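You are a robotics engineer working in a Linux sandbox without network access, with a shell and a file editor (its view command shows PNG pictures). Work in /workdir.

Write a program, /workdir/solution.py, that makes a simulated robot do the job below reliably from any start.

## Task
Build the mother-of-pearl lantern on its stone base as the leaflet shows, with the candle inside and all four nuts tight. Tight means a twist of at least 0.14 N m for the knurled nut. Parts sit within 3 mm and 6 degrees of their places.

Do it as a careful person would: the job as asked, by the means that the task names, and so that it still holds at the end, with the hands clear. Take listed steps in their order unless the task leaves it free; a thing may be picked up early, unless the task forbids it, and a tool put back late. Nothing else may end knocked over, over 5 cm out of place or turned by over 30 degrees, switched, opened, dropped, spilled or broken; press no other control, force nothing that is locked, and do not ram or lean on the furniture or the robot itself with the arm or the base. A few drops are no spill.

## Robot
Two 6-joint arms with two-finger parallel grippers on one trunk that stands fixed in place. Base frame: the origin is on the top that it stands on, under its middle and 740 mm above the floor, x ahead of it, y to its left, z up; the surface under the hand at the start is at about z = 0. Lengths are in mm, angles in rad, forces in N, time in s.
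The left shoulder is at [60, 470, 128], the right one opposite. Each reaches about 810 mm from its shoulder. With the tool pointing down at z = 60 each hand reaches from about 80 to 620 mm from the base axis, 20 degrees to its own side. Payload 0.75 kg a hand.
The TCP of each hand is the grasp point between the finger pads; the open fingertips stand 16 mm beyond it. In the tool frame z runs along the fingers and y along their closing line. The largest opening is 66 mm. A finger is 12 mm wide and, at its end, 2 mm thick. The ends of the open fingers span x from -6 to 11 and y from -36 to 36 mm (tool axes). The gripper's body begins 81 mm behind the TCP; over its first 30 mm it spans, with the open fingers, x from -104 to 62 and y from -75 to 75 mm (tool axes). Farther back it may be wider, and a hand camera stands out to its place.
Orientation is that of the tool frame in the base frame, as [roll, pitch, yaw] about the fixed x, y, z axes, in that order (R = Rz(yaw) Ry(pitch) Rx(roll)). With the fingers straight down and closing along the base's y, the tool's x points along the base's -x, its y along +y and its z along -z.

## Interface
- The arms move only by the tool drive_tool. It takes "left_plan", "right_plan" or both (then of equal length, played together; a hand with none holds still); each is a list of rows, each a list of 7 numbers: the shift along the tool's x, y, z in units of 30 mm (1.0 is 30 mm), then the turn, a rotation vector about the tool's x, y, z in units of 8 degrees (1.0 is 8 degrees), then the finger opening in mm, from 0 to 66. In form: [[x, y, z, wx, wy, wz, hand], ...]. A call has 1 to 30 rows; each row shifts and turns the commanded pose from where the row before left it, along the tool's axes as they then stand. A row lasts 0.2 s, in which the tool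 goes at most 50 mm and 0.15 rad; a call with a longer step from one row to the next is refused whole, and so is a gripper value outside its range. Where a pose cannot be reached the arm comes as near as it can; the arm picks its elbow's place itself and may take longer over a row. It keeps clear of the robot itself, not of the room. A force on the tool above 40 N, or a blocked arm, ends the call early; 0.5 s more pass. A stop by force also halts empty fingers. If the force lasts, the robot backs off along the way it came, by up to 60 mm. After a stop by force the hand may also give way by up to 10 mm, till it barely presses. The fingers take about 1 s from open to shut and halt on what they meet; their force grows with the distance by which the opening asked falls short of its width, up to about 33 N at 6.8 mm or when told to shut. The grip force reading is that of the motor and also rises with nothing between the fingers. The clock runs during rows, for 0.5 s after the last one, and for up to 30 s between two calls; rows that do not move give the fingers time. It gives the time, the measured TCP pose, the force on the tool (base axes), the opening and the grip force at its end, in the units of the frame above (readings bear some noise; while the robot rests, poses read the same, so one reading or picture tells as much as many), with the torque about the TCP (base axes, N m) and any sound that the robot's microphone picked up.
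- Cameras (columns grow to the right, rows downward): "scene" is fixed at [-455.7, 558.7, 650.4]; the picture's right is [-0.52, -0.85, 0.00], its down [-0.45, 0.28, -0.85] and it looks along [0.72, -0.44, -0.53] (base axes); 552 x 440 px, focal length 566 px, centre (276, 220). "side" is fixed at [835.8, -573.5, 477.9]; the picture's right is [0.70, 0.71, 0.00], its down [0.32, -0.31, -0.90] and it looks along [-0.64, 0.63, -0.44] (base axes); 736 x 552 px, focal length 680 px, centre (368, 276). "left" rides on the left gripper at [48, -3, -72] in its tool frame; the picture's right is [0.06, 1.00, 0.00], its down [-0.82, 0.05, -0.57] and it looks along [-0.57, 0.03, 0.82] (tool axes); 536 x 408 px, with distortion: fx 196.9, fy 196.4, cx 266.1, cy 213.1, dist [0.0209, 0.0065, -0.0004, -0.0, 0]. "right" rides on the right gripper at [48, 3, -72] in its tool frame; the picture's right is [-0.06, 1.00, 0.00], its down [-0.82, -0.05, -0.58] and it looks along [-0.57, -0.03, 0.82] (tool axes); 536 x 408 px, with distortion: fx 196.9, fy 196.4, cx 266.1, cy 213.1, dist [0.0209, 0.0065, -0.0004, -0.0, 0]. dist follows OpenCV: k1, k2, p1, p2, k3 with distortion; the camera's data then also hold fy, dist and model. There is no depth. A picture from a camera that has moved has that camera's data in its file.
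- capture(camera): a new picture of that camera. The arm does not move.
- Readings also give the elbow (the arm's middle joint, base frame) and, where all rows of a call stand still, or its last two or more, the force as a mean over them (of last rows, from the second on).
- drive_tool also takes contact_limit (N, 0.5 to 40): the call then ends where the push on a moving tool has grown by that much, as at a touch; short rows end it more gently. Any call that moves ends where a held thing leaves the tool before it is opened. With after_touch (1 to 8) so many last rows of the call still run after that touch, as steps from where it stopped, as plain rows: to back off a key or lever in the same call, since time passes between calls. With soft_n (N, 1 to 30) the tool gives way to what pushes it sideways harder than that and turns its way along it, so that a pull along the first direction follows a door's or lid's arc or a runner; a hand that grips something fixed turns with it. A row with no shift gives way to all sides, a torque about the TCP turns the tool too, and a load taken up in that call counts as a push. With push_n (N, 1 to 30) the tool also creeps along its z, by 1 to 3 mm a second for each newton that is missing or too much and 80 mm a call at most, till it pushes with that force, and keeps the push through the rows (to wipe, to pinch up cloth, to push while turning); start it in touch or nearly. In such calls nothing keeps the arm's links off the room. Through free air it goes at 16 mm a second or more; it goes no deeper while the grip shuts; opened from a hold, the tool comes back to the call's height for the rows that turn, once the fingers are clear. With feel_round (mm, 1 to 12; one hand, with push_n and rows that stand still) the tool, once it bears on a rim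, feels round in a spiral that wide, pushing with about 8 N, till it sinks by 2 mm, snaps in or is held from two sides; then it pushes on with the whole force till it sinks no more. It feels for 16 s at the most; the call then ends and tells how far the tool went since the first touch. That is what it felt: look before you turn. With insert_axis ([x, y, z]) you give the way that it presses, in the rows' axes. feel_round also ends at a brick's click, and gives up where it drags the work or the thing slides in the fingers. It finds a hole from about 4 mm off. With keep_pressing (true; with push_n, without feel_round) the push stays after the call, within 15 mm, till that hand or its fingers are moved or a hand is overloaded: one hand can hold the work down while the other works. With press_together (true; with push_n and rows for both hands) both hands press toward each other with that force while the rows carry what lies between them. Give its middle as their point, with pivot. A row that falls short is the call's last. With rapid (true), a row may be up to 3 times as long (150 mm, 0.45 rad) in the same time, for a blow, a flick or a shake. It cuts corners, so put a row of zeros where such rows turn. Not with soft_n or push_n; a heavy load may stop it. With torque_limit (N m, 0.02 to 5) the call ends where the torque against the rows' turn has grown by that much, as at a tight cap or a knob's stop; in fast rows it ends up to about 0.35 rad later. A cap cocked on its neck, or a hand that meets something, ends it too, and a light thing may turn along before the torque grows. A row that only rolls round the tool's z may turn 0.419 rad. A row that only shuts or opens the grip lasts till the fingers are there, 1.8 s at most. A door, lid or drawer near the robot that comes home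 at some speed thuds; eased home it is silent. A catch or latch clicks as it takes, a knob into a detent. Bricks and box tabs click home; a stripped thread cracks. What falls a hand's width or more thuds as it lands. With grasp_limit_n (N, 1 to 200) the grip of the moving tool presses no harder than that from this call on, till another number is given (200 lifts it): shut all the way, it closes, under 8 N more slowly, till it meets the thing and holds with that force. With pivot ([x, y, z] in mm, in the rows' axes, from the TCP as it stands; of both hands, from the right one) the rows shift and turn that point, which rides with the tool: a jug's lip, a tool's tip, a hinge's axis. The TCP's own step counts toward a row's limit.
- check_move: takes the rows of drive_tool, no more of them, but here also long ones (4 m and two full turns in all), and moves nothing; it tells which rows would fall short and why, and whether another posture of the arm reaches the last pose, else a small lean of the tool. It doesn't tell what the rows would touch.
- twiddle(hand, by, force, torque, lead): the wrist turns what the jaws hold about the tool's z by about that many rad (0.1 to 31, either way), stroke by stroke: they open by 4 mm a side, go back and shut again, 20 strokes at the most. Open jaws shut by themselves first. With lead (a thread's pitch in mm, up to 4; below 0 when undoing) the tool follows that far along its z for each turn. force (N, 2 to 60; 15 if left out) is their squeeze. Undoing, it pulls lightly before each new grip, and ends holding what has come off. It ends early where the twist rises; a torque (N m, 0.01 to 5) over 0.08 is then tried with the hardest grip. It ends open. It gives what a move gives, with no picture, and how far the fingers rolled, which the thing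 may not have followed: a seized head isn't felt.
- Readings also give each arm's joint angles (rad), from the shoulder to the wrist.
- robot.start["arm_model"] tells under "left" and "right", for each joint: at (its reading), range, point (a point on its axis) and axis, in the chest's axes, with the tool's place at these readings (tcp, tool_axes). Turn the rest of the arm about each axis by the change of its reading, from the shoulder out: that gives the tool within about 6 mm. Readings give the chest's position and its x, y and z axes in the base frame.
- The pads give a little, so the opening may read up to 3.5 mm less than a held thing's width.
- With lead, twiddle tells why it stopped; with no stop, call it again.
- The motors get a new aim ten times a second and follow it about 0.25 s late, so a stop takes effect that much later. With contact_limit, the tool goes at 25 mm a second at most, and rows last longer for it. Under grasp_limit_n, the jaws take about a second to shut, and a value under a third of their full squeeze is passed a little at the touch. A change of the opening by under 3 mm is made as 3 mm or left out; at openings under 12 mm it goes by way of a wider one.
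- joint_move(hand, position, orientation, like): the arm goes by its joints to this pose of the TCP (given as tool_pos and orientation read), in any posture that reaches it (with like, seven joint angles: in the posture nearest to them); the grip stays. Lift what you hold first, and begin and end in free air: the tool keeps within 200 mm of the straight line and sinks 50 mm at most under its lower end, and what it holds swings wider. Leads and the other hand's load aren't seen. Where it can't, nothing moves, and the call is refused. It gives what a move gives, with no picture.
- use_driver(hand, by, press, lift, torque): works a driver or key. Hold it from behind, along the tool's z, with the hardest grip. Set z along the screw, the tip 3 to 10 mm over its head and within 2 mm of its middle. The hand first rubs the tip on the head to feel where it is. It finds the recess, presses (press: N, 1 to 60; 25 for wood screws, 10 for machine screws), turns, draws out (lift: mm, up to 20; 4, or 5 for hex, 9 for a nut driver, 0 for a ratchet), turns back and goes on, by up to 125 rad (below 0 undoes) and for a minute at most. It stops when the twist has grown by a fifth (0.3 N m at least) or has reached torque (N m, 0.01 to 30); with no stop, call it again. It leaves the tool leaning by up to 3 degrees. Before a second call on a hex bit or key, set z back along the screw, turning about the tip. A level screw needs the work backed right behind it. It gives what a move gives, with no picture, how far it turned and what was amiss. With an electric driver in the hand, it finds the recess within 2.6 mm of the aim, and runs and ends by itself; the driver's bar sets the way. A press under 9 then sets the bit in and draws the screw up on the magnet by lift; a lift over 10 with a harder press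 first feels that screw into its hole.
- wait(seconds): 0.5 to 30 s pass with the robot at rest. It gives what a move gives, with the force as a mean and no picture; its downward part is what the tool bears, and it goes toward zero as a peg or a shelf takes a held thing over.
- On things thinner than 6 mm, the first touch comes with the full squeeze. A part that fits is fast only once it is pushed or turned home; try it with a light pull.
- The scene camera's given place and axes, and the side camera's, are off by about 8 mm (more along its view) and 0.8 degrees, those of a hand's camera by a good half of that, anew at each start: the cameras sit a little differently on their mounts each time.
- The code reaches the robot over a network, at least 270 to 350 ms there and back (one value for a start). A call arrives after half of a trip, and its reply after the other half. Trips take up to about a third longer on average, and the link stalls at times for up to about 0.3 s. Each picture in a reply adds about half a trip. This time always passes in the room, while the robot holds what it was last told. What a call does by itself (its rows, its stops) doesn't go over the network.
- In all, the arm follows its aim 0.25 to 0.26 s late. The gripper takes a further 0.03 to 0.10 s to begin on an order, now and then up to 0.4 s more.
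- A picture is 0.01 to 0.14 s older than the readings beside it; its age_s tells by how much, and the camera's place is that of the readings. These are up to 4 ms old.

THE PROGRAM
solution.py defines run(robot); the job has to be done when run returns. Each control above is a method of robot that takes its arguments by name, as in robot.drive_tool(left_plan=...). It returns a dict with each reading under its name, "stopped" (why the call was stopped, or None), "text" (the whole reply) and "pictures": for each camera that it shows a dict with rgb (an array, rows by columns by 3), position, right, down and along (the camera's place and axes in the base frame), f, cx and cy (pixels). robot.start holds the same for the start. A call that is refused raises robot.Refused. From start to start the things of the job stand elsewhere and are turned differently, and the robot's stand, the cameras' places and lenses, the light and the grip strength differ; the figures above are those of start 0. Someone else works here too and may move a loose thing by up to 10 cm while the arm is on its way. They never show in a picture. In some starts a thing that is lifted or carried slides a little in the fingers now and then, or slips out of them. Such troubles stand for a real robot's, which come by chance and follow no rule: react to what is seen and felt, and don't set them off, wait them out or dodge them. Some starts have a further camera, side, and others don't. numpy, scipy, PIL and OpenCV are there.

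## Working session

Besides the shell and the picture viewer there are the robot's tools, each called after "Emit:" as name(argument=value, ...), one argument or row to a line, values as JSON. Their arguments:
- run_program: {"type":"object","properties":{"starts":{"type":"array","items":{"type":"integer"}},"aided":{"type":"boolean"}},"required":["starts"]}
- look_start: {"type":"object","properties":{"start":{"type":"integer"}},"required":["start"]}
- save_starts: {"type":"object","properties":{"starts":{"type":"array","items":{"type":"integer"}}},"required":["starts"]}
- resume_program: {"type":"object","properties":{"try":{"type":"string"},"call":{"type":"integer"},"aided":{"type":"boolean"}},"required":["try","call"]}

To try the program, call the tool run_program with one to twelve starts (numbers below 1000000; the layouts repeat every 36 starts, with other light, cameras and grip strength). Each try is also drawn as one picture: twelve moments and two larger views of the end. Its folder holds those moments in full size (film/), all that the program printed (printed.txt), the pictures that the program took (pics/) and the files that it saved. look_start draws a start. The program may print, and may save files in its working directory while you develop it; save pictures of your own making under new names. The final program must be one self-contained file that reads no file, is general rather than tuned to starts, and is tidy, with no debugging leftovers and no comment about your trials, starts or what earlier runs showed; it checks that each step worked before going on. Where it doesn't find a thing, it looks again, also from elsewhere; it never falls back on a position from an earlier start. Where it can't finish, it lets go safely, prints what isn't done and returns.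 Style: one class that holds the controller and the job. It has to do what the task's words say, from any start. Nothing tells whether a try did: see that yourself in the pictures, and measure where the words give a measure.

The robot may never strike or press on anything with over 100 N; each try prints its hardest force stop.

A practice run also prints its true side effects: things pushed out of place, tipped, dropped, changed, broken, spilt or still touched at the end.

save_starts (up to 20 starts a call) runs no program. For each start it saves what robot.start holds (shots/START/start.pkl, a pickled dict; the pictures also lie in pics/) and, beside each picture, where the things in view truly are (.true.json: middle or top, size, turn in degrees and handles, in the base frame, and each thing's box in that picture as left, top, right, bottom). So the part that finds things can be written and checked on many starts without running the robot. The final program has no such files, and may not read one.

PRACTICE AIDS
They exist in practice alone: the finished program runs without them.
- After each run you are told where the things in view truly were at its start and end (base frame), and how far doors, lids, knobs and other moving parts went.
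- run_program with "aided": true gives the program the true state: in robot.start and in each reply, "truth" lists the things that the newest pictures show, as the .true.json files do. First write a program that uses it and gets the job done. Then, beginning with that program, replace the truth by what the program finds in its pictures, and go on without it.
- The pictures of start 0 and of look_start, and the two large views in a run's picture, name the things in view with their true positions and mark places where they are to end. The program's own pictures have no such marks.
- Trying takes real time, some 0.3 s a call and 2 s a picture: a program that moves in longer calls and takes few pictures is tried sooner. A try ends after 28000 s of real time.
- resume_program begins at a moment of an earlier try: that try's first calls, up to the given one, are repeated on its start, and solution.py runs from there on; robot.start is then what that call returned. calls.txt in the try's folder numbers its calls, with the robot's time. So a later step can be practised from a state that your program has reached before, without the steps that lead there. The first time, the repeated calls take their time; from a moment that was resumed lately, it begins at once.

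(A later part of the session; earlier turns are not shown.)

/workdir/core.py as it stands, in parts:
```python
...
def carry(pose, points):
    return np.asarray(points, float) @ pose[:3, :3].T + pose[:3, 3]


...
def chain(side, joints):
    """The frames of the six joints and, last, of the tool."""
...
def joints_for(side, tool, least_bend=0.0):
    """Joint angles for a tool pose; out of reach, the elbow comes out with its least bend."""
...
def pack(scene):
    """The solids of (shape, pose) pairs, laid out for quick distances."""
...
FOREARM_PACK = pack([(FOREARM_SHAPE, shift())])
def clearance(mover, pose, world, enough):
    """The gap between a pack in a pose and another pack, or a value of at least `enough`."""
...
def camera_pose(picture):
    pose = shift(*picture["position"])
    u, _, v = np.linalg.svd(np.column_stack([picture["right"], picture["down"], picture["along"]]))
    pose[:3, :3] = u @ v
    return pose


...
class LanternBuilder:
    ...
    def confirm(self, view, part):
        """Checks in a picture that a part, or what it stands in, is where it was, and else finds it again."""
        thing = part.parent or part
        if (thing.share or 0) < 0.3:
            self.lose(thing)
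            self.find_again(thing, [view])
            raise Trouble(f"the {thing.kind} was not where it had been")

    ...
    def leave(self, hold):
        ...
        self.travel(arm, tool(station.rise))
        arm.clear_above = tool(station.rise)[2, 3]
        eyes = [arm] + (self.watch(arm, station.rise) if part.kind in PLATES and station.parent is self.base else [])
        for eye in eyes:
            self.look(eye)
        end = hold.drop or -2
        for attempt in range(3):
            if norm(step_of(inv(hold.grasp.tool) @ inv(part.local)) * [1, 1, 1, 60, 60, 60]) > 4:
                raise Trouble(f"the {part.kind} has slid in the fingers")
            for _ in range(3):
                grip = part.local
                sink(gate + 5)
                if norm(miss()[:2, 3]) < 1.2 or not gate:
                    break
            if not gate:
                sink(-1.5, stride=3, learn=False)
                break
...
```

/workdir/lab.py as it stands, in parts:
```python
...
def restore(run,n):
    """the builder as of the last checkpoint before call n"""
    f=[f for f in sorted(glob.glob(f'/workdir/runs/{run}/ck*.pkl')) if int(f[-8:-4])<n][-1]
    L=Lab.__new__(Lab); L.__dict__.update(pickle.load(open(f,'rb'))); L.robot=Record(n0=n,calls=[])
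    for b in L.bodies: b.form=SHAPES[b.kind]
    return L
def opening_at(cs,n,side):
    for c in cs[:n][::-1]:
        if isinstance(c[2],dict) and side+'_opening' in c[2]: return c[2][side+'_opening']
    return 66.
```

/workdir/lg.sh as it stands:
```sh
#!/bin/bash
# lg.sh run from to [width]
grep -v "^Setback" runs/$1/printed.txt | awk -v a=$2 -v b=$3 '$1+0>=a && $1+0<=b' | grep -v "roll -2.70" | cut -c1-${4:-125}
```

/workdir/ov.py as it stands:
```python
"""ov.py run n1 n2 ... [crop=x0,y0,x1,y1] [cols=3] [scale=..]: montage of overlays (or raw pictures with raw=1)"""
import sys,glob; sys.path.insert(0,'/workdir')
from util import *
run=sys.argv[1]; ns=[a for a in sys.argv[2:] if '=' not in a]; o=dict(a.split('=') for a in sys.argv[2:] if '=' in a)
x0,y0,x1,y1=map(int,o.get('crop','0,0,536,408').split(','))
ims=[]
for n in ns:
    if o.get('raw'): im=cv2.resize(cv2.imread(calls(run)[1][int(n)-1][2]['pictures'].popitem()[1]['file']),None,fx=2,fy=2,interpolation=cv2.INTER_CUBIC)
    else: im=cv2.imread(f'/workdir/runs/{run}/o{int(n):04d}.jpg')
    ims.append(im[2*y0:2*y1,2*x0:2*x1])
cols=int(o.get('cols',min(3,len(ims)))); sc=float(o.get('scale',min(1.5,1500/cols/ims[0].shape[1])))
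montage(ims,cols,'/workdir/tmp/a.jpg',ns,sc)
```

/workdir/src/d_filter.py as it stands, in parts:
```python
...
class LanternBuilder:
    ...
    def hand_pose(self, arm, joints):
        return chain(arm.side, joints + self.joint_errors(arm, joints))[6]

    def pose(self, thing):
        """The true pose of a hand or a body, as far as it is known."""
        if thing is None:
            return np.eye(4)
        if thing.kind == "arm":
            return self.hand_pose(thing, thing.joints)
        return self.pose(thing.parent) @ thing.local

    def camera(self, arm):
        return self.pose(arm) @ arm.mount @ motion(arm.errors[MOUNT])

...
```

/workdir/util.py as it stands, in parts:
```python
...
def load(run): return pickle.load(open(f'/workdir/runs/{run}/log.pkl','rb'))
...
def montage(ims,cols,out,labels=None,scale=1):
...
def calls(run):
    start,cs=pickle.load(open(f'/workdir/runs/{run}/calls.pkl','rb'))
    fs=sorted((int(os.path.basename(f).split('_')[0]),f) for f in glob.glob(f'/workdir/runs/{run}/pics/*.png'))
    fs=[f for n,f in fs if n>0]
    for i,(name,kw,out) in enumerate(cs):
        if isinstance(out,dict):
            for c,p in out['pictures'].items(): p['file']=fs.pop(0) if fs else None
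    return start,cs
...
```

```bash
cd /workdir && for r in runs/01[2-8]_*; do n=$(grep -c "TROUBLE" $r/printed.txt); echo "$r: $(grep TROUBLE $r/printed.txt | sed 's/TROUBLE the //; s/ in the fingers//; s/was not where it had been/MOVED/; s/^ *//' | cut -c1-34 | head -9 | tr '\n' ';')"; done; ls runs | sed 's/_.*//' | uniq -c | tr '\n' ' '
```

```text
runs/012_start0: 62 candle MOVED;243 panel has slid;315 pane is not to be seen;357 pane is not to be seen;
runs/012_start7: 368 panel MOVED;372 panel MOVED;372 TROUBLE no hand can bring a pa;372 TROUBLE no hand can bring a pa;
runs/013_start0: 348 pane has slid;375 pane has slid;402 pane has slid;455 pane is not to be seen;
runs/013_start1: 58 cup MOVED;60 cup MOVED;442 pane has slid;480 pane does not go in;
runs/013_start2: 264 panel has slid;338 pane has slid;353 pane has slid;380 pane has slid;
runs/013_start7: 84 candle MOVED;346 right arm was stopped: stopped;
runs/014_start0: 330 panel does not go in;349 right hand has no free way;349 right hand has no free way;349 right hand has no free way;
runs/014_start1: 244 post does not go in;293 right hand has no free way;295 right hand has no free way;297 right hand has no free way;
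runs/014_start2: 283 right hand has no free way;283 right hand has no free way;283 right hand has no free way;283 right hand has no free way;
runs/015_start10: 643 nut MOVED;675 nut cannot be set down as it i;675 nut cannot be set down as it i;675 nut cannot be set down as it i;675 nut cannot be set down as it i;675 nut cannot be set down as it i;675 nut cannot be set down as it i;675 nut cannot be set down as it i;675 nut cannot be set down as it i;
runs/015_start12: 
runs/015_start15: 207 post has slid;290 panel is not to be seen;
runs/015_start18: 
runs/015_start2: 323 panel has slid;425 panel does not go in;490 panel does not go in;557 panel has slid;609 panel has slid;817 nut slipped out of the fingers;835 nut MOVED;847 nut MOVED;859 nut MOVED;
runs/015_start7: 789 pane has slid;967 nut MOVED;1012 nut MOVED;1102 cowl does not go in;1157 cowl does not go in;1214 cowl does not go in;1274 cowl does not go in;1330 cowl does not go in;1382 cowl does not go in;
runs/016_start7: 
runs/017_start7: 
runs/018_start36: 
runs/018_start39: 346 panel is not to be seen;355 panel MOVED;511 panel MOVED;585 panel does not go in;650 panel does not go in;724 panel does not go in;789 panel does not go in;854 panel does not go in;925 panel does not go in;
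runs/018_start40: 59 cup MOVED;764 pane has slid;
runs/018_start41: 183 post rack MOVED;186 post rack MOVED;189 post rack MOVED;450 panel does not go in;531 pane has slid;694 nut slipped out of the fingers;905 TROUBLE a nut does not come ti;1203 TROUBLE a nut does not come t;
runs/018_start42: 388 panel does not go in;541 pane has slid;685 frame has slid;
runs/018_start44: 
runs/018_start45: 
runs/018_start47: 375 panel has slid;
runs/018_start48: 413 pane has slid;690 nut MOVED;
runs/018_start49: 206 post rack MOVED;215 post rack MOVED;454 panel rack is not to be seen;589 panel does not go in;657 panel does not go in;881 frame has slid;899 nut MOVED;906 fingers did not get the nut;917 fingers did not get the nut;
runs/018_start51: 955 cowl has slid;
runs/018_start58: 553 pane has slid;562 pane has slid;842 nut does not go in;856 nut MOVED;1087 right arm was stopped: stoppe;1090 right arm was stopped: stoppe;1094 right arm was stopped: stoppe;1098 right arm was stopped: stoppe;1102 right arm was stopped: stoppe;
      1 003       1 004       1 005       1 006       1 007       1 008      12 009       1 010       2 011       2 012       4 013       3 014       6 015       1 016       1 017      12 018 
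```

```bash
cd /workdir && ./lg.sh 018_start49 365 470 170 | grep -v "  to \|gripped" | head -60; echo ...; ./lg.sh 018_start49 834 1500 170 | grep "TAKE\|gripped\|TROUBLE\|discover\|LEAVE\|take miss" | head -50
```

```text
 365 held (1.0 -0.1 1.9 | -0.6 -0.6 0.2) share 0.55
 365 LEAVE panel 2 left tilt 11 [376.  -3.  36.] seat 3 q [-0.93  0.71  0.99 -0.12  1.31  0.71] cost 5.6 drop 6
 386   wiggle 6.0: (2.6 -0.8 10.5 | 0.1 -0.5 -0.4) share 0.38 (0.8 -0.0 1.1 | -0.2 0.3 -0.1)
 389 left (0.0 0.2 -1.4 | -0.0 0.0 -0.9) share 0.53
 390 left (0.0 0.2 0.3 | -0.0 0.0 -1.0) share 0.00
 390 TAKE panel 1 left tilt 36 [388. 170.   5.] seat None q [-0.97  0.29  1.96  0.86  0.77 -1.57] cost 0.5 drop 0
 454 TROUBLE the panel rack is not to be seen
...
 834 LEAVE pane 4 right tilt 36 [332.  42.  76.] seat 0 q [ 1.26  0.68  0.99 -0.56  1.32  1.43] cost 0.3 drop 0
 856 TAKE frame 1 right tilt 0 [ 320. -423.   14.] seat None q [ 0.31 -0.03  2.32  0.06  0.84  0.37] cost 0.0 drop 0
 863 take miss [-0.6 -0.5 -0.1] [ 0.1  0.2 -0. ] share 0.57
 864 gripped 33.0 of 35.0 33.0
 866 LEAVE frame 1 right tilt 0 [333.  -3. 135.] seat 0 q [ 1.1   0.61  0.91  0.05  1.6  -0.41] cost 0.0 drop 0
 881 TROUBLE the frame has slid in the fingers
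 881 LEAVE frame 1 right tilt 4 [332.  -3. 135.] seat 0 q [ 1.1   0.54  1.03  0.08  1.49 -0.43] cost 0.0 drop 0
 893 TAKE nut 1 right tilt 0 [ 248. -182.    0.] seat None q [ 0.98  0.17  2.09  0.05  0.87 -0.02] cost 0.0 drop 0
 896 discover nut 1 [ 185. -140.    0.] worth 0.60 [0.3]
 899 discover nut 1 [ 172. -134.    0.] worth 0.28 [0.73]
 899 TROUBLE the nut was not where it had been
 899 TAKE nut 1 right tilt 0 [ 174. -134.    0.] seat None q [ 1.23  0.2   2.04  0.05  0.89 -0.03] cost 0.0 drop 0
 904 take miss [0.2 0.9 0.6] [-0.1  0.1 -0.2] share 0.36
 905 gripped 24.3 of 22.0 32.9
 906 TROUBLE the fingers did not get the nut
 910 discover nut 1 [ 172. -131.    0.] worth 0.52 [0.77]
 910 TAKE nut 1 right tilt 0 [ 173. -134.    0.] seat None q [ 1.23  0.2   2.04  0.05  0.89 -0.03] cost 0.0 drop 0
 915 take miss [-0.3 -0.5  0.1] [-0.1  0.  -0.2] share 0.42
 916 gripped 24.3 of 22.0 32.8
 917 TROUBLE the fingers did not get the nut
 921 discover nut 1 [ 176. -133.    0.] worth 0.51 [0.85]
 921 TAKE nut 1 right tilt 0 [ 174. -133.    0.] seat None q [ 1.23  0.2   2.04  0.05  0.89 -0.03] cost 0.0 drop 0
 924 discover nut 1 [ 176. -133.    0.] worth 0.50 [0.39]
 924 TROUBLE the nut was not where it had been
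 924 TAKE nut 1 right tilt 0 [ 177. -133.    0.] seat None q [ 1.23  0.2   2.04  0.05  0.89 -0.04] cost 0.0 drop 0
 929 take miss [-1.  -0.1  0. ] [-0.2 -0.2  0. ] share 0.48
 930 gripped 24.3 of 22.0 32.7
 931 TROUBLE the fingers did not get the nut
 935 discover nut 1 [ 176. -131.    0.] worth 0.50 [0.77]
 935 TAKE nut 1 right tilt 0 [ 177. -133.    0.] seat None q [ 1.22  0.2   2.04  0.05  0.89 -0.04] cost 0.0 drop 0
 940 take miss [-0.6 -0.3  0.3] [-0.1 -0.1 -0.2] share 0.49
 941 gripped 24.3 of 22.0 33.1
 942 TROUBLE the fingers did not get the nut
 946 discover nut 1 [ 180. -131.    0.] worth 0.50 [0.83]
 946 TAKE nut 1 right tilt 0 [ 178. -133.    0.] seat None q [ 1.22  0.2   2.04  0.05  0.89 -0.04] cost 0.0 drop 0
 951 take miss [-0.1 -0.6 -0.2] [-0.1 -0.1 -0.1] share 0.32
 952 gripped 24.3 of 22.0 33.2
 953 TROUBLE the fingers did not get the nut
```

```bash
cd /workdir && python ov.py 018_start49 896 899 901 904 910 915 raw=1 crop=130,100,430,400 cols=3 && ls runs/018_start49 | grep -v "^o0\|^o1\|^ck"; ls runs/018_start49/film
```

```text
00_0s.png
01_53s.png
02_112s.png
03_159s.png
04_257s.png
05_404s.png
06_636s.png
07_832s.png
08_1030s.png
09_1210s.png
10_1493s.png
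11_1760s.pngTraceback (most recent call last):
  File "/workdir/ov.py", line 8, in <module>
    if o.get('raw'): im=cv2.resize(cv2.imread(calls(run)[1][int(n)-1][2]['pictures'].popitem()[1]['file']),None,fx=2,fy=2,interpolation=cv2.INTER_CUBIC)
                                              ~~~~~~~~~~~~~~~~~~~~~~~~~~~~~~~~~~~~~~~~~~~~~~^^
KeyError: 'popitem(): dictionary is empty'
```

```bash
cd /workdir && ls runs/018_start49 | grep "^o0[89]" | tr '\n' ' '; python ov.py 018_start49 896 899 902 904 910 915 crop=130,100,430,400 cols=3; cat util.py | head -40
```

```text
o0800.jpg o0806.jpg o0807.jpg o0809.jpg o0810.jpg o0812.jpg o0813.jpg o0815.jpg o0816.jpg o0818.jpg o0819.jpg o0822.jpg o0823.jpg o0829.jpg o0831.jpg o0834.jpg o0839.jpg o0840.jpg o0842.jpg o0843.jpg o0845.jpg o0846.jpg o0848.jpg o0849.jpg o0851.jpg o0852.jpg o0855.jpg o0856.jpg o0861.jpg o0863.jpg o0866.jpg o0869.jpg o0871.jpg o0873.jpg o0875.jpg o0877.jpg o0879.jpg o0881.jpg o0884.jpg o0886.jpg o0888.jpg o0890.jpg o0893.jpg o0896.jpg o0899.jpg o0902.jpg o0904.jpg o0910.jpg o0913.jpg o0915.jpg o0921.jpg o0924.jpg o0927.jpg o0929.jpg o0935.jpg o0938.jpg o0940.jpg o0946.jpg o0949.jpg o0951.jpg import pickle, cv2, numpy as np
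def load(run): return pickle.load(open(f'/workdir/runs/{run}/log.pkl','rb'))
def pics(run): return [e for e in load(run) if e['kind']=='pic']
def bgr(e): return np.ascontiguousarray(e['pic']['rgb'][:,:,::-1])
def montage(ims,cols,out,labels=None,scale=1):
    ims=[i.copy() for i in ims]
    if scale!=1: ims=[cv2.resize(i,None,fx=scale,fy=scale,interpolation=cv2.INTER_CUBIC if scale>1 else cv2.INTER_AREA) for i in ims]
    H=max(i.shape[0] for i in ims); W=max(i.shape[1] for i in ims)
    ims=[cv2.copyMakeBorder(i,0,H-i.shape[0],0,W-i.shape[1],cv2.BORDER_CONSTANT) for i in ims]
    if labels is not None:
        for i,l in zip(ims,labels): cv2.putText(i,str(l),(4,16),0,0.55,(0,255,255),1,cv2.LINE_AA)
    while len(ims)%cols: ims.append(np.zeros_like(ims[0]))
    cv2.imwrite(out,np.vstack([np.hstack(ims[r:r+cols]) for r in range(0,len(ims),cols)]))
import glob,os
def calls(run):
    start,cs=pickle.load(open(f'/workdir/runs/{run}/calls.pkl','rb'))
    fs=sorted((int(os.path.basename(f).split('_')[0]),f) for f in glob.glob(f'/workdir/runs/{run}/pics/*.png'))
    fs=[f for n,f in fs if n>0]
    for i,(name,kw,out) in enumerate(cs):
        if isinstance(out,dict):
            for c,p in out['pictures'].items(): p['file']=fs.pop(0) if fs else None
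    return start,cs
def shots(run):
    out=[]
    for name,kw,r in calls(run)[1]:
        if name=='capture':
            p=dict(r['pictures'][kw['camera']]); p['rgb']=np.ascontiguousarray(cv2.imread(p['file'])[:,:,::-1]); out.append((kw['camera'],p))
    return out
```

View /workdir/tmp/a.jpg

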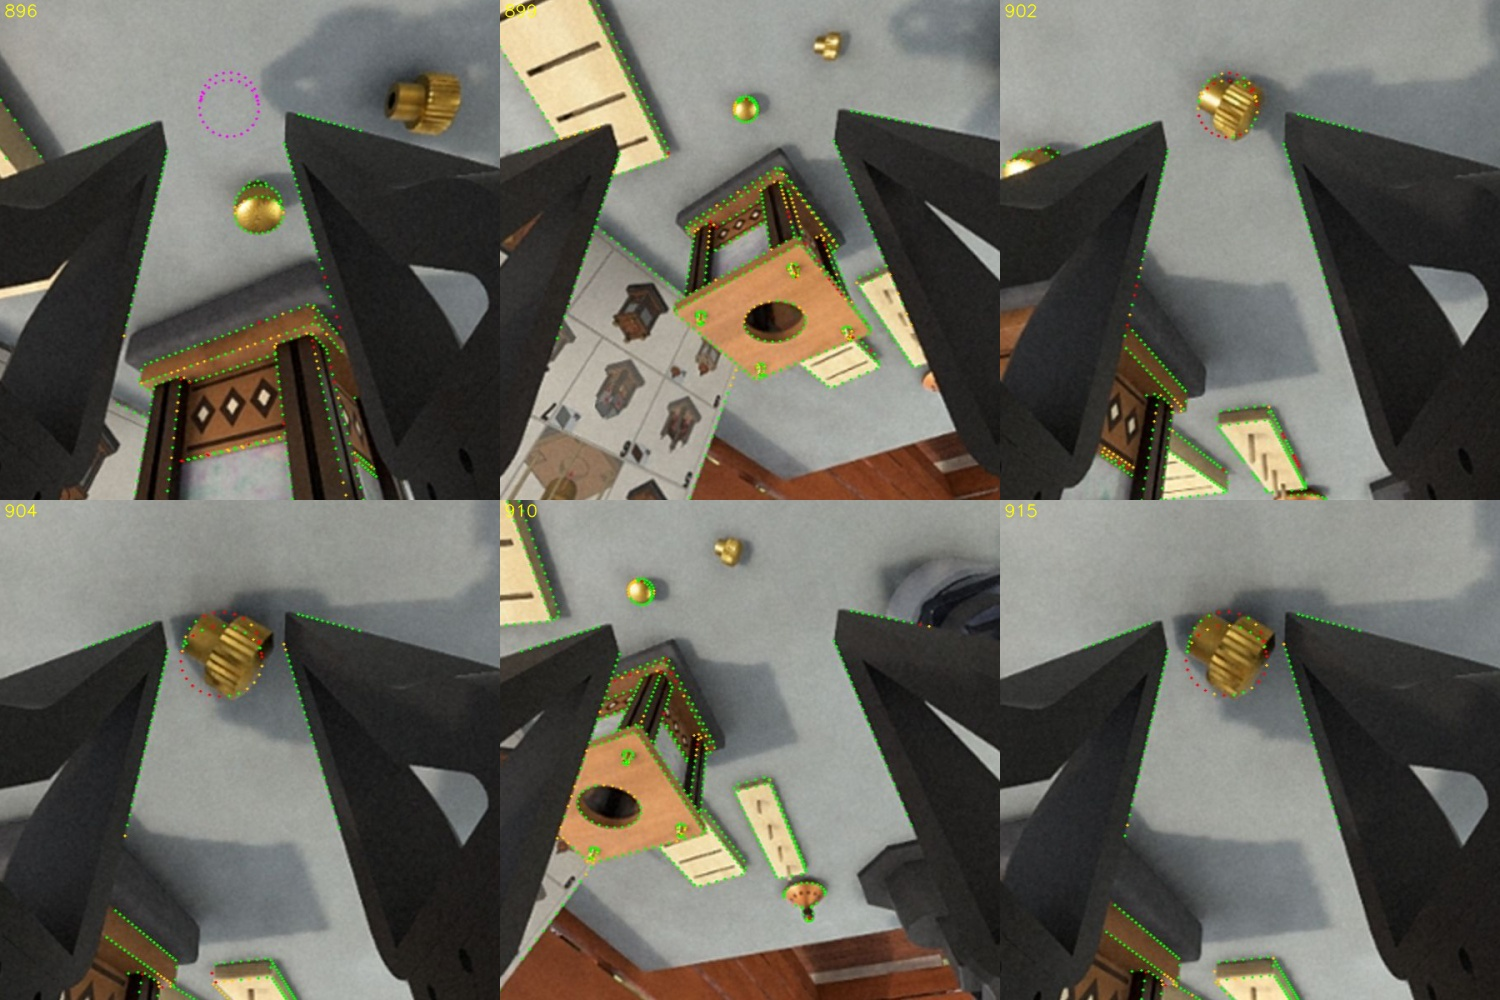

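```bash
cd /workdir && cat > tmp/track.py <<'E'
"""track.py run name from to: crops about a body in all pictures that should show it"""
import sys; sys.path[:0]=['/workdir']
from lab import *
run,name,a,b=sys.argv[1],sys.argv[2],int(sys.argv[3]),int(sys.argv[4]); step=int(sys.argv[5]) if len(sys.argv)>5 else 1
start,cs=calls(run); ims=[];lab=[]
L0=restore(run,a+1); P=L0.pose([x for x in L0.bodies if x.name==name][0])
for n in range(a,b):
    if cs[n-1][0]!='capture': continue
    side,p=list(cs[n-1][2]['pictures'].items())[0]
    L=restore(run,n); arm=L.arms[side]; arm.joints=joints_for(side,camera_pose(p)@inv(arm.mount))
    c=carry(inv(L.camera(arm)),P[:3,3]+[0,0,10])
    if c[2]<20: continue
    u,v=p['cx']+p['f']*c[0]/c[2],p['cy']+p['f']*c[1]/c[2]
    if not(10<u<526 and 10<v<400): continue
    im=cv2.imread(p['file']); r=max(int(p['f']*110/c[2]),20)
    ims.append(cv2.resize(cv2.getRectSubPix(im,(2*r,2*r),(u,v)),(150,150))); lab.append('%d%s'%(n,side[0]))
print(len(ims)); montage(ims[::step][:60],10,'/workdir/tmp/a.jpg',lab[::step][:60])
E
python tmp/track.py 018_start49 "nut 1" 60 900 4; ./lg.sh 018_start49 50 900 100 | grep "TAKE\|LEAVE\|TROUBLE" | cut -c1-62 | paste - - | head -50
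```

```text
 106 TAKE cup 1 left tilt 0 [ 63. 154.   0.] seat None q [-1.5	 116 LEAVE cup 1 left tilt -0 [332.  -2.  30.] seat 0 q [-1.05
 126 TAKE candle 1 left tilt 0 [417. 467.   0.] seat None q [-	 137 LEAVE candle 1 left tilt 0 [332.  -3.  34.] seat 0 q [-1.
 150 TAKE post 4 left tilt 12 [265. 346.  12.] seat None q [-0	 158 LEAVE post 4 left tilt 12 [288.  41.  31.] seat 3 q [-1.0
 174 TAKE post 1 left tilt 24 [258. 183.  12.] seat None q [-0	 182 LEAVE post 1 left tilt 24 [288. -46.  31.] seat 0 q [-1.0
 200 TAKE post 3 left tilt 24 [263. 291.  12.] seat None q [-0	 206 TROUBLE the post rack was not where it had been
 206 TAKE post 3 left tilt 24 [263. 291.  12.] seat None q [-0	 215 TROUBLE the post rack was not where it had been
 215 TAKE post 3 left tilt 24 [263. 292.  12.] seat None q [-0	 223 LEAVE post 3 left tilt 24 [376.  41.  31.] seat 2 q [-0.8
 243 TAKE post 2 left tilt 12 [261. 237.  12.] seat None q [-0	 251 LEAVE post 2 left tilt 12 [140.   0.   0.] seat None q [-
 261 TAKE post 2 right tilt 12 [139.   0.   0.] seat None q [ 	 272 LEAVE post 2 right tilt 12 [376. -47.  31.] seat 1 q [ 0.
 288 TAKE panel 4 left tilt -6 [380. 307.   5.] seat None q [-	 298 LEAVE panel 4 left tilt -6 [332.  42.  36.] seat 0 q [-0.
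 321 TAKE panel 3 left tilt 0 [382. 261.   5.] seat None q [-0	 331 LEAVE panel 3 left tilt -0 [289.  -2.  36.] seat 1 q [-1.
 354 TAKE panel 2 left tilt 12 [385. 215.   5.] seat None q [-	 365 LEAVE panel 2 left tilt 11 [376.  -3.  36.] seat 3 q [-0.
 390 TAKE panel 1 left tilt 36 [388. 170.   5.] seat None q [-	 454 TROUBLE the panel rack is not to be seen
 515 TAKE panel 1 left tilt 36 [387. 170.   5.] seat None q [-	 525 LEAVE panel 1 left tilt 36 [288.  -2.  76.] seat None q [
 589 TROUBLE the panel does not go in	 590 LEAVE panel 1 left tilt 36 [288.  -2.  76.] seat None q [
 657 TROUBLE the panel does not go in	 658 LEAVE panel 1 left tilt 38 [289.  -3.  76.] seat None q [
 684 TAKE panel 1 right tilt 0 [289.  -3.  76.] seat None q [ 	 697 LEAVE panel 1 right tilt -0 [332. -47.  36.] seat 2 q [0.
 719 TAKE pane 1 right tilt 12 [ 355. -310.    5.] seat None q	 731 LEAVE pane 1 right tilt 13 [289.  -3.  76.] seat 1 q [ 1.
 754 TAKE pane 2 right tilt 12 [ 368. -266.    5.] seat None q	 765 LEAVE pane 2 right tilt 12 [332. -47.  76.] seat 2 q [ 1.
 790 TAKE pane 3 right tilt 12 [ 382. -222.    5.] seat None q	 800 LEAVE pane 3 right tilt 12 [376.  -3.  76.] seat 3 q [ 0.
 823 TAKE pane 4 right tilt 36 [ 395. -178.    5.] seat None q	 834 LEAVE pane 4 right tilt 36 [332.  42.  76.] seat 0 q [ 1.
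 856 TAKE frame 1 right tilt 0 [ 320. -423.   14.] seat None q	 866 LEAVE frame 1 right tilt 0 [333.  -3. 135.] seat 0 q [ 1.
 881 TROUBLE the frame has slid in the fingers	 881 LEAVE frame 1 right tilt 4 [332.  -3. 135.] seat 0 q [ 1.
 893 TAKE nut 1 right tilt 0 [ 248. -182.    0.] seat None q [	 899 TROUBLE the nut was not where it had been
 899 TAKE nut 1 right tilt 0 [ 174. -134.    0.] seat None q [	Traceback (most recent call last):
  File "/workdir/tmp/track.py", line 6, in <module>
    L0=restore(run,a+1); P=L0.pose([x for x in L0.bodies if x.name==name][0])
  File "/workdir/lab.py", line 33, in restore
    f=[f for f in sorted(glob.glob(f'/workdir/runs/{run}/ck*.pkl')) if int(f[-8:-4])<n][-1]
      ~~~~~~~~~~~~~~~~~~~~~~~~~~~~~~~~~~~~~~~~~~~~~~~~~~~~~~~~~~~~~~~~~~~~~~~~~~~~~~~~~^^^^
IndexError: list index out of range
```

```bash
cd /workdir && python tmp/track.py 018_start49 "nut 1" 107 900 4
```

```text
213
```

View /workdir/tmp/a.jpg

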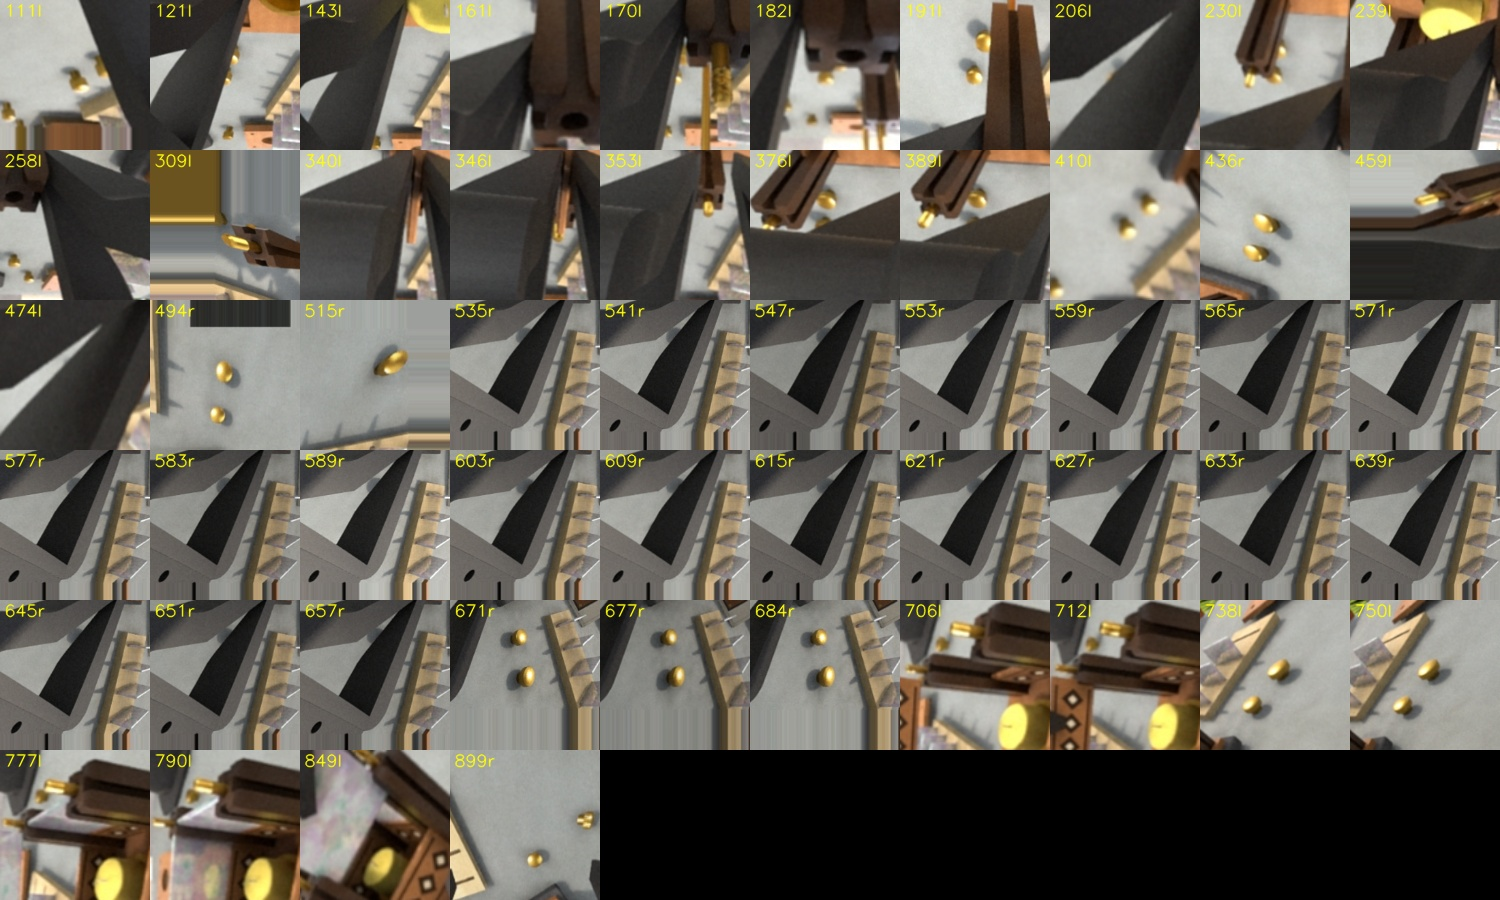

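```bash
cd /workdir && python tmp/track.py 018_start49 "nut 1" 751 900 1; sed -n 890,897p runs/018_start49/calls.txt | cut -c1-200
```

```text
16
890 1643.4 s capture
891 1645.2 s drive_tool
892 1647.6 s drive_tool
893 1647.9 s capture
894 1650.0 s joint_move
895 1654.8 s drive_tool
896 1655.2 s capture
897 1656.5 s joint_move
```

View /workdir/tmp/a.jpg

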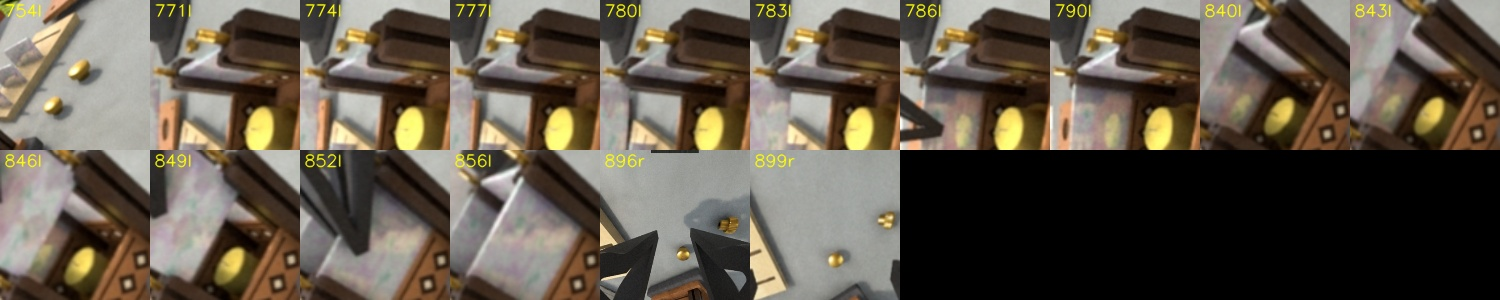

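```bash
cd /workdir && cat > tmp/near.py <<'E'
"""near.py run name from to: least clearance of hands, forearms and loads to a body, per move"""
import sys; sys.path[:0]=['/workdir']
from lab import *
run,name,a,b=sys.argv[1],sys.argv[2],int(sys.argv[3]),int(sys.argv[4])
moves=pickle.load(open(f'/workdir/runs/{run}/moves.pkl','rb')); start,cs=calls(run)
L0=restore(run,a+1); body=[x for x in L0.bodies if x.name==name][0]; W=pack([(body.form,L0.pose(body))])
for m in moves:
    if not a<=m['n']<=b: continue
    L=restore(run,m['n']+ (0)); arm=L.arms[m['side']]
    held=arm.held
    if m['held'] and not held: held=restore(run,m['n']+4).arms[m['side']].held
    hand=L.hand(arm,opening_at(cs,m['n'],m['side']),held if m['held'] else None)
    c=min(clearance(hand,L.hand_pose(arm,q),W,80) for q in [m['start'],*m['path'],m['end']])
    f=min(clearance(FOREARM_PACK,chain(arm.side,q)[3],W,80) for q in [m['start'],*m['path'],m['end']])
    if min(c,f)<60: print(m['n'],m['side'],m['held'],'hand %.0f forearm %.0f'%(c,f))
E
python tmp/near.py 018_start49 "nut 1" 754 896; python - <<'E'
import sys; sys.path[:0]=['/workdir']
from lab import *
start,cs=calls('018_start49')
for n in range(754,900):
    r=cs[n-1][2]
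    if isinstance(r,dict):
        t=r['text']
        for l in t.splitlines():
            if 'sound' in l.lower() or 'hear' in l.lower() or 'thud' in l.lower(): print(n,l[:150])
print(list(cs[894][2].keys())); print(cs[894][2]['text'])
E
```

```text
895 right None hand 26 forearm 80
['stopped', 'text', 'time_s', 'left_tool_pos', 'left_orientation', 'left_ft_force', 'left_torque', 'left_opening', 'left_finger_force', 'left_joint angles', 'left_elbow', 'right_tool_pos', 'right_orientation', 'right_ft_force', 'right_torque', 'right_opening', 'right_finger_force', 'right_joint angles', 'right_elbow', "right joints allow a turn about the tool's z of", 'chest position', 'chest axes', 'pictures']
time_s: 1654.8
left_tool_pos: [272.0, 473.6, 281.5]
left_orientation: [3.135, -0.098, 3.096]
left_ft_force: [1.7, 0.5, -0.5]
left_torque: [0.02, -0.01, -0.04]
left_opening: 65.6
left_finger_force: 0.1
left_joint angles: [-0.005, -0.407, 0.0, 1.799, -0.012, 1.847, -0.056]
left_elbow: [-3.9, 470.0, 426.8]
right_tool_pos: [244.0, -179.3, 63.2]
right_orientation: [3.1, 0.016, -2.17]
right_ft_force: [0.3, 1.1, 5.7]
right_torque: [-0.26, 0.12, 0.06]
right_opening: 36.2
right_finger_force: 0.0
right_joint angles: [0.983, 0.091, 0.0, 2.037, 0.049, 1.0, -0.017]
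right_elbow: [107.9, -398.0, 421.1]
right joints allow a turn about the tool's z of: [2.967, -2.967]
chest position: [-0.1, -0.0, 127.9]
chest axes: [[1.0, 0.0, 0.0], [0.0, 1.0, 0.0], [0.0, 0.0, 1.0]]
```

```bash
cd /workdir && ./lg.sh 015_start2 780 870 150 | head -40; echo; ./lg.sh 018_start41 680 720 150 | head -30; python - <<'E'
import sys; sys.path[:0]=['/workdir']
from lab import *
import collections,re
for run in sorted(glob.glob('/workdir/runs/01[2-8]_*')):
    run=run.split('/')[-1]
    try: start,cs=pickle.load(open(f'/workdir/runs/{run}/calls.pkl','rb'))
    except Exception as e: continue
    out=[]
    for n,(name,kw,r) in enumerate(cs,1):
        if isinstance(r,dict):
            ex=[k for k in r if not k.startswith(('left','right','chest','time','text','pictures','stopped'))]
            for k in ex: out.append('%d %s=%s'%(n,k[:20],str(r[k])[:50]))
            if r['stopped'] and 'torque' not in r['stopped'] and 'twist' not in r['stopped']: out.append('%d STOP %s'%(n,r['stopped'][:60]))
    print(run,out[:8])
E
```

```text
 782   to 23.5: (-0.1 -0.4 24.8 | -0.2 -0.3 0.1) share 0.63 (0.0 0.0 0.0 | 0.0 0.0 0.0)
 784   to 13.5: (0.1 0.3 12.9 | 0.2 0.1 -0.2) share 0.63 (-0.0 -0.0 0.0 | 0.0 -0.0 0.1)
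 786   to -2.0: (0.5 -0.8 0.7 | 0.0 0.0 0.2) share 0.62 (-0.1 -0.0 0.1 | -0.0 -0.0 0.2)
 789 left (0.6 -0.7 0.4 | -0.0 -0.1 -0.0) share 0.72
 789 TAKE nut 2 right tilt 0 [  59. -173.    0.] seat None q [ 1.56  0.05  2.26  0.04  0.83 -0.07] cost 0.0 drop 0
 794 take miss [-0.9 -0.4  0.3] [0. 0. 0.] share 0.41
 795 gripped 20.6 of 21.6 32.9
 797 held (1.8 0.1 -2.7 | -0.0 1.2 0.0) share 0.44
 797 LEAVE nut 2 right tilt 1 [120.  40.   0.] seat None q [1.44 0.66 1.28 0.04 1.18 0.07] cost 0.0 drop 0
 803   to 5.0: (0.9 -0.2 5.4 | -0.1 -1.0 0.3) share 0.44 (0.2 0.0 -0.2 | -0.1 0.6 -0.0)
 805   to -1.5: (1.0 -0.0 3.6 | -0.2 -1.4 -0.1) share 0.48 (0.2 0.1 -0.2 | -0.2 1.0 -0.0)
 808 left (3.2 -0.3 0.0 | 0.0 0.0 -0.0) share 0.41
 808 TAKE nut 2 right tilt 0 [121.  43.   0.] seat None q [1.44 0.67 1.25 0.04 1.23 0.07] cost 0.0 drop 0
 813 take miss [-0.6 -0.4 -0.9] [ 0.2 -0.2  0.2] share 0.32
 814 gripped 20.6 of 21.6 33.6
 815 STOP stopped in row 9 (right hand): the held thing left the tool; the commanded pose is now the measured one [121.  44.  59.]
 817 TROUBLE the nut slipped out of the fingers
 823 discover nut 2 [136.  37.   0.] worth 0.59 [0.43]
 823 TAKE nut 2 right tilt 0 [135.  37.   0.] seat None q [1.41 0.66 1.27 0.04 1.22 0.04] cost 0.0 drop 0
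 829 discover nut 2 [134.  35.   0.] worth 0.73 [0.21]
 835 discover nut 2 [136.  37.   0.] worth 0.60 [0.43]
 835 TROUBLE the nut was not where it had been
 835 TAKE nut 2 right tilt 0 [136.  37.   0.] seat None q [1.41 0.66 1.27 0.04 1.22 0.04] cost 0.0 drop 0
 841 discover nut 2 [134.  35.   0.] worth 0.73 [0.24]
 847 discover nut 2 [134.  37.   0.] worth 0.60 [0.43]
 847 TROUBLE the nut was not where it had been
 847 TAKE nut 2 right tilt 0 [136.  37.   0.] seat None q [1.41 0.66 1.27 0.04 1.22 0.04] cost 0.0 drop 0
 853 discover nut 2 [134.  35.   0.] worth 0.75 [0.24]
 859 discover nut 2 [134.  35.   0.] worth 0.59 [0.43]
 859 TROUBLE the nut was not where it had been

 680   to 13.5: (-0.6 0.1 11.7 | 0.1 0.2 -0.1) share 0.62 (0.0 0.0 0.0 | 0.0 -0.0 -0.0)
 682   to -2.0: (0.0 -0.6 0.2 | -0.1 -0.3 -0.1) share 0.66 (-0.0 -0.0 -0.1 | -0.1 0.2 -0.0)
 685 left (0.0 -0.6 0.2 | -0.0 -0.1 -0.1) share 0.73
 685 TAKE nut 2 right tilt 0 [ 175. -294.    0.] seat None q [ 0.98 -0.2   2.55  0.02  0.79  0.02] cost 0.0 drop 0
 690 take miss [-0.8 -0.5  0.2] [0.2 0.  0.3] share 0.95
 691 gripped 20.8 of 22.0 21.1
 692 STOP stopped in row 6 (right hand): the held thing left the tool; the commanded pose is now the measured one [ 175. -293.   52.]
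 694 TROUBLE the nut slipped out of the fingers
 698 discover nut 2 [ 176. -292.    0.] worth 0.41 [1.16]
 698 TAKE nut 2 right tilt 0 [ 177. -295.    0.] seat None q [ 0.97 -0.2   2.55  0.02  0.79  0.01] cost 0.0 drop 0
 703 take miss [-0.5 -0.4 -0.6] [ 0.   0.1 -0. ] share 0.96
 704 gripped 20.8 of 22.0 20.7
 706 held (0.1 -0.0 0.8 | 0.1 0.3 -0.0) share 0.75
 706 LEAVE nut 2 right tilt 0 [284. -44. 145.] seat 0 q [1.08 0.44 1.16 0.03 1.54 0.11] cost 0.1 drop 0
 711   to 13.5: (1.3 0.2 12.9 | -0.0 -0.3 0.1) share 0.65 (0.0 -0.0 -0.0 | -0.1 0.3 0.0)
 713   to 13.5: (0.5 0.0 12.9 | -0.1 -0.2 0.0) share 0.65 (-0.1 -0.0 0.1 | -0.1 -0.0 -0.0)
 715   to 4.0: (-0.1 0.1 6.8 | -0.2 0.3 0.1) share 0.65 (-0.0 -0.0 -0.2 | -0.1 0.1 0.0)
 716   roll 2.70 -> 2.691 20.8 [0.8, -0.4, -10.6] twist 0.06 
 719   pulled (0.5 0.4 7.8 | -0.2 -0.1 51.0)
012_start0 ['5 taken=', '7 taken=', '9 taken=', '11 taken=', '13 taken=', '15 taken=', '17 taken=', '19 taken=']
012_start7 ['5 taken=', '7 taken=', '9 taken=', '11 taken=', '13 taken=', '15 taken=', '17 taken=', '19 taken=']
013_start0 ['5 taken=', '7 taken=', '9 taken=', '11 taken=', '13 taken=', '15 taken=', '17 taken=', '19 taken=']
013_start1 ['5 taken=', '7 taken=', '9 taken=', '11 taken=', '13 taken=', '15 taken=', '17 taken=', '19 taken=']
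013_start2 ['5 taken=', '7 taken=', '9 taken=', '11 taken=', '13 taken=', '15 taken=', '17 taken=', '19 taken=']
013_start7 ['5 taken=', '7 taken=', '9 taken=', '11 taken=', '13 taken=', '15 taken=', '17 taken=', '19 taken=']
014_start0 ['5 taken=', '7 taken=', '9 taken=', '11 taken=', '13 taken=', '15 taken=', '17 taken=', '19 taken=']
014_start1 ['5 taken=', '7 taken=', '9 taken=', '11 taken=', '13 taken=', '15 taken=', '17 taken=', '19 taken=']
014_start2 ['5 taken=', '7 taken=', '9 taken=', '11 taken=', '13 taken=', '15 taken=', '17 taken=', '19 taken=']
015_start10 ['7 taken=', '10 taken=', '13 taken=', '16 taken=', '19 taken=', '22 taken=', '25 taken=', '28 taken=']
015_start12 ['7 taken=', '10 taken=', '13 taken=', '16 taken=', '19 taken=', '22 taken=', '25 taken=', '28 taken=']
015_start15 ['7 taken=', '10 taken=', '13 taken=', '16 taken=', '19 taken=', '22 taken=', '25 taken=', '28 taken=']
015_start18 ['7 taken=', '10 taken=', '13 taken=', '16 taken=', '19 taken=', '22 taken=', '25 taken=', '28 taken=']
015_start2 ['7 taken=', '10 taken=', '13 taken=', '16 taken=', '19 taken=', '22 taken=', '25 taken=', '28 taken=']
015_start7 ['7 taken=', '10 taken=', '13 taken=', '16 taken=', '19 taken=', '22 taken=', '25 taken=', '28 taken=']
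016_start7 ['3 taken=', '5 taken=', '8 taken=', '12 taken=', '14 taken=', '16 taken=', '18 taken=', '20 taken=']
017_start7 ['3 taken=', '5 taken=', '8 taken=', '12 taken=', '14 taken=', '16 taken=', '18 taken=', '21 taken=']
018_start36 ['7 taken=', '10 taken=', '13 taken=', '16 taken=', '19 taken=', '22 taken=', '25 taken=', '28 taken=']
018_start39 ['7 taken=', '10 taken=', '13 taken=', '16 taken=', '19 taken=', '22 taken=', '25 taken=', '28 taken=']
018_start40 ['7 taken=', '10 taken=', '13 taken=', '16 taken=', '19 taken=', '22 taken=', '25 taken=', '28 taken=']
018_start41 ['7 taken=', '10 taken=', '13 taken=', '16 taken=', '19 taken=', '22 taken=', '25 taken=', '28 taken=']
018_start42 ['7 taken=', '10 taken=', '13 taken=', '16 taken=', '19 taken=', '22 taken=', '25 taken=', '28 taken=']
018_start44 ['7 taken=', '10 taken=', '13 taken=', '16 taken=', '19 taken=', '22 taken=', '25 taken=', '28 taken=']
018_start45 ['7 taken=', '10 taken=', '13 taken=', '16 taken=', '19 taken=', '22 taken=', '25 taken=', '28 taken=']
018_start47 ['7 taken=', '10 taken=', '13 taken=', '16 taken=', '19 taken=', '22 taken=', '25 taken=', '28 taken=']
018_start48 ['7 taken=', '10 taken=', '13 taken=', '16 taken=', '19 taken=', '22 taken=', '25 taken=', '28 taken=']
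018_start49 ['7 taken=', '10 taken=', '13 taken=', '16 taken=', '19 taken=', '22 taken=', '25 taken=', '28 taken=']
018_start51 ['7 taken=', '10 taken=', '13 taken=', '16 taken=', '19 taken=', '22 taken=', '25 taken=', '28 taken=']
018_start58 ['7 taken=', '10 taken=', '13 taken=', '16 taken=', '19 taken=', '22 taken=', '25 taken=', '28 taken=']
```

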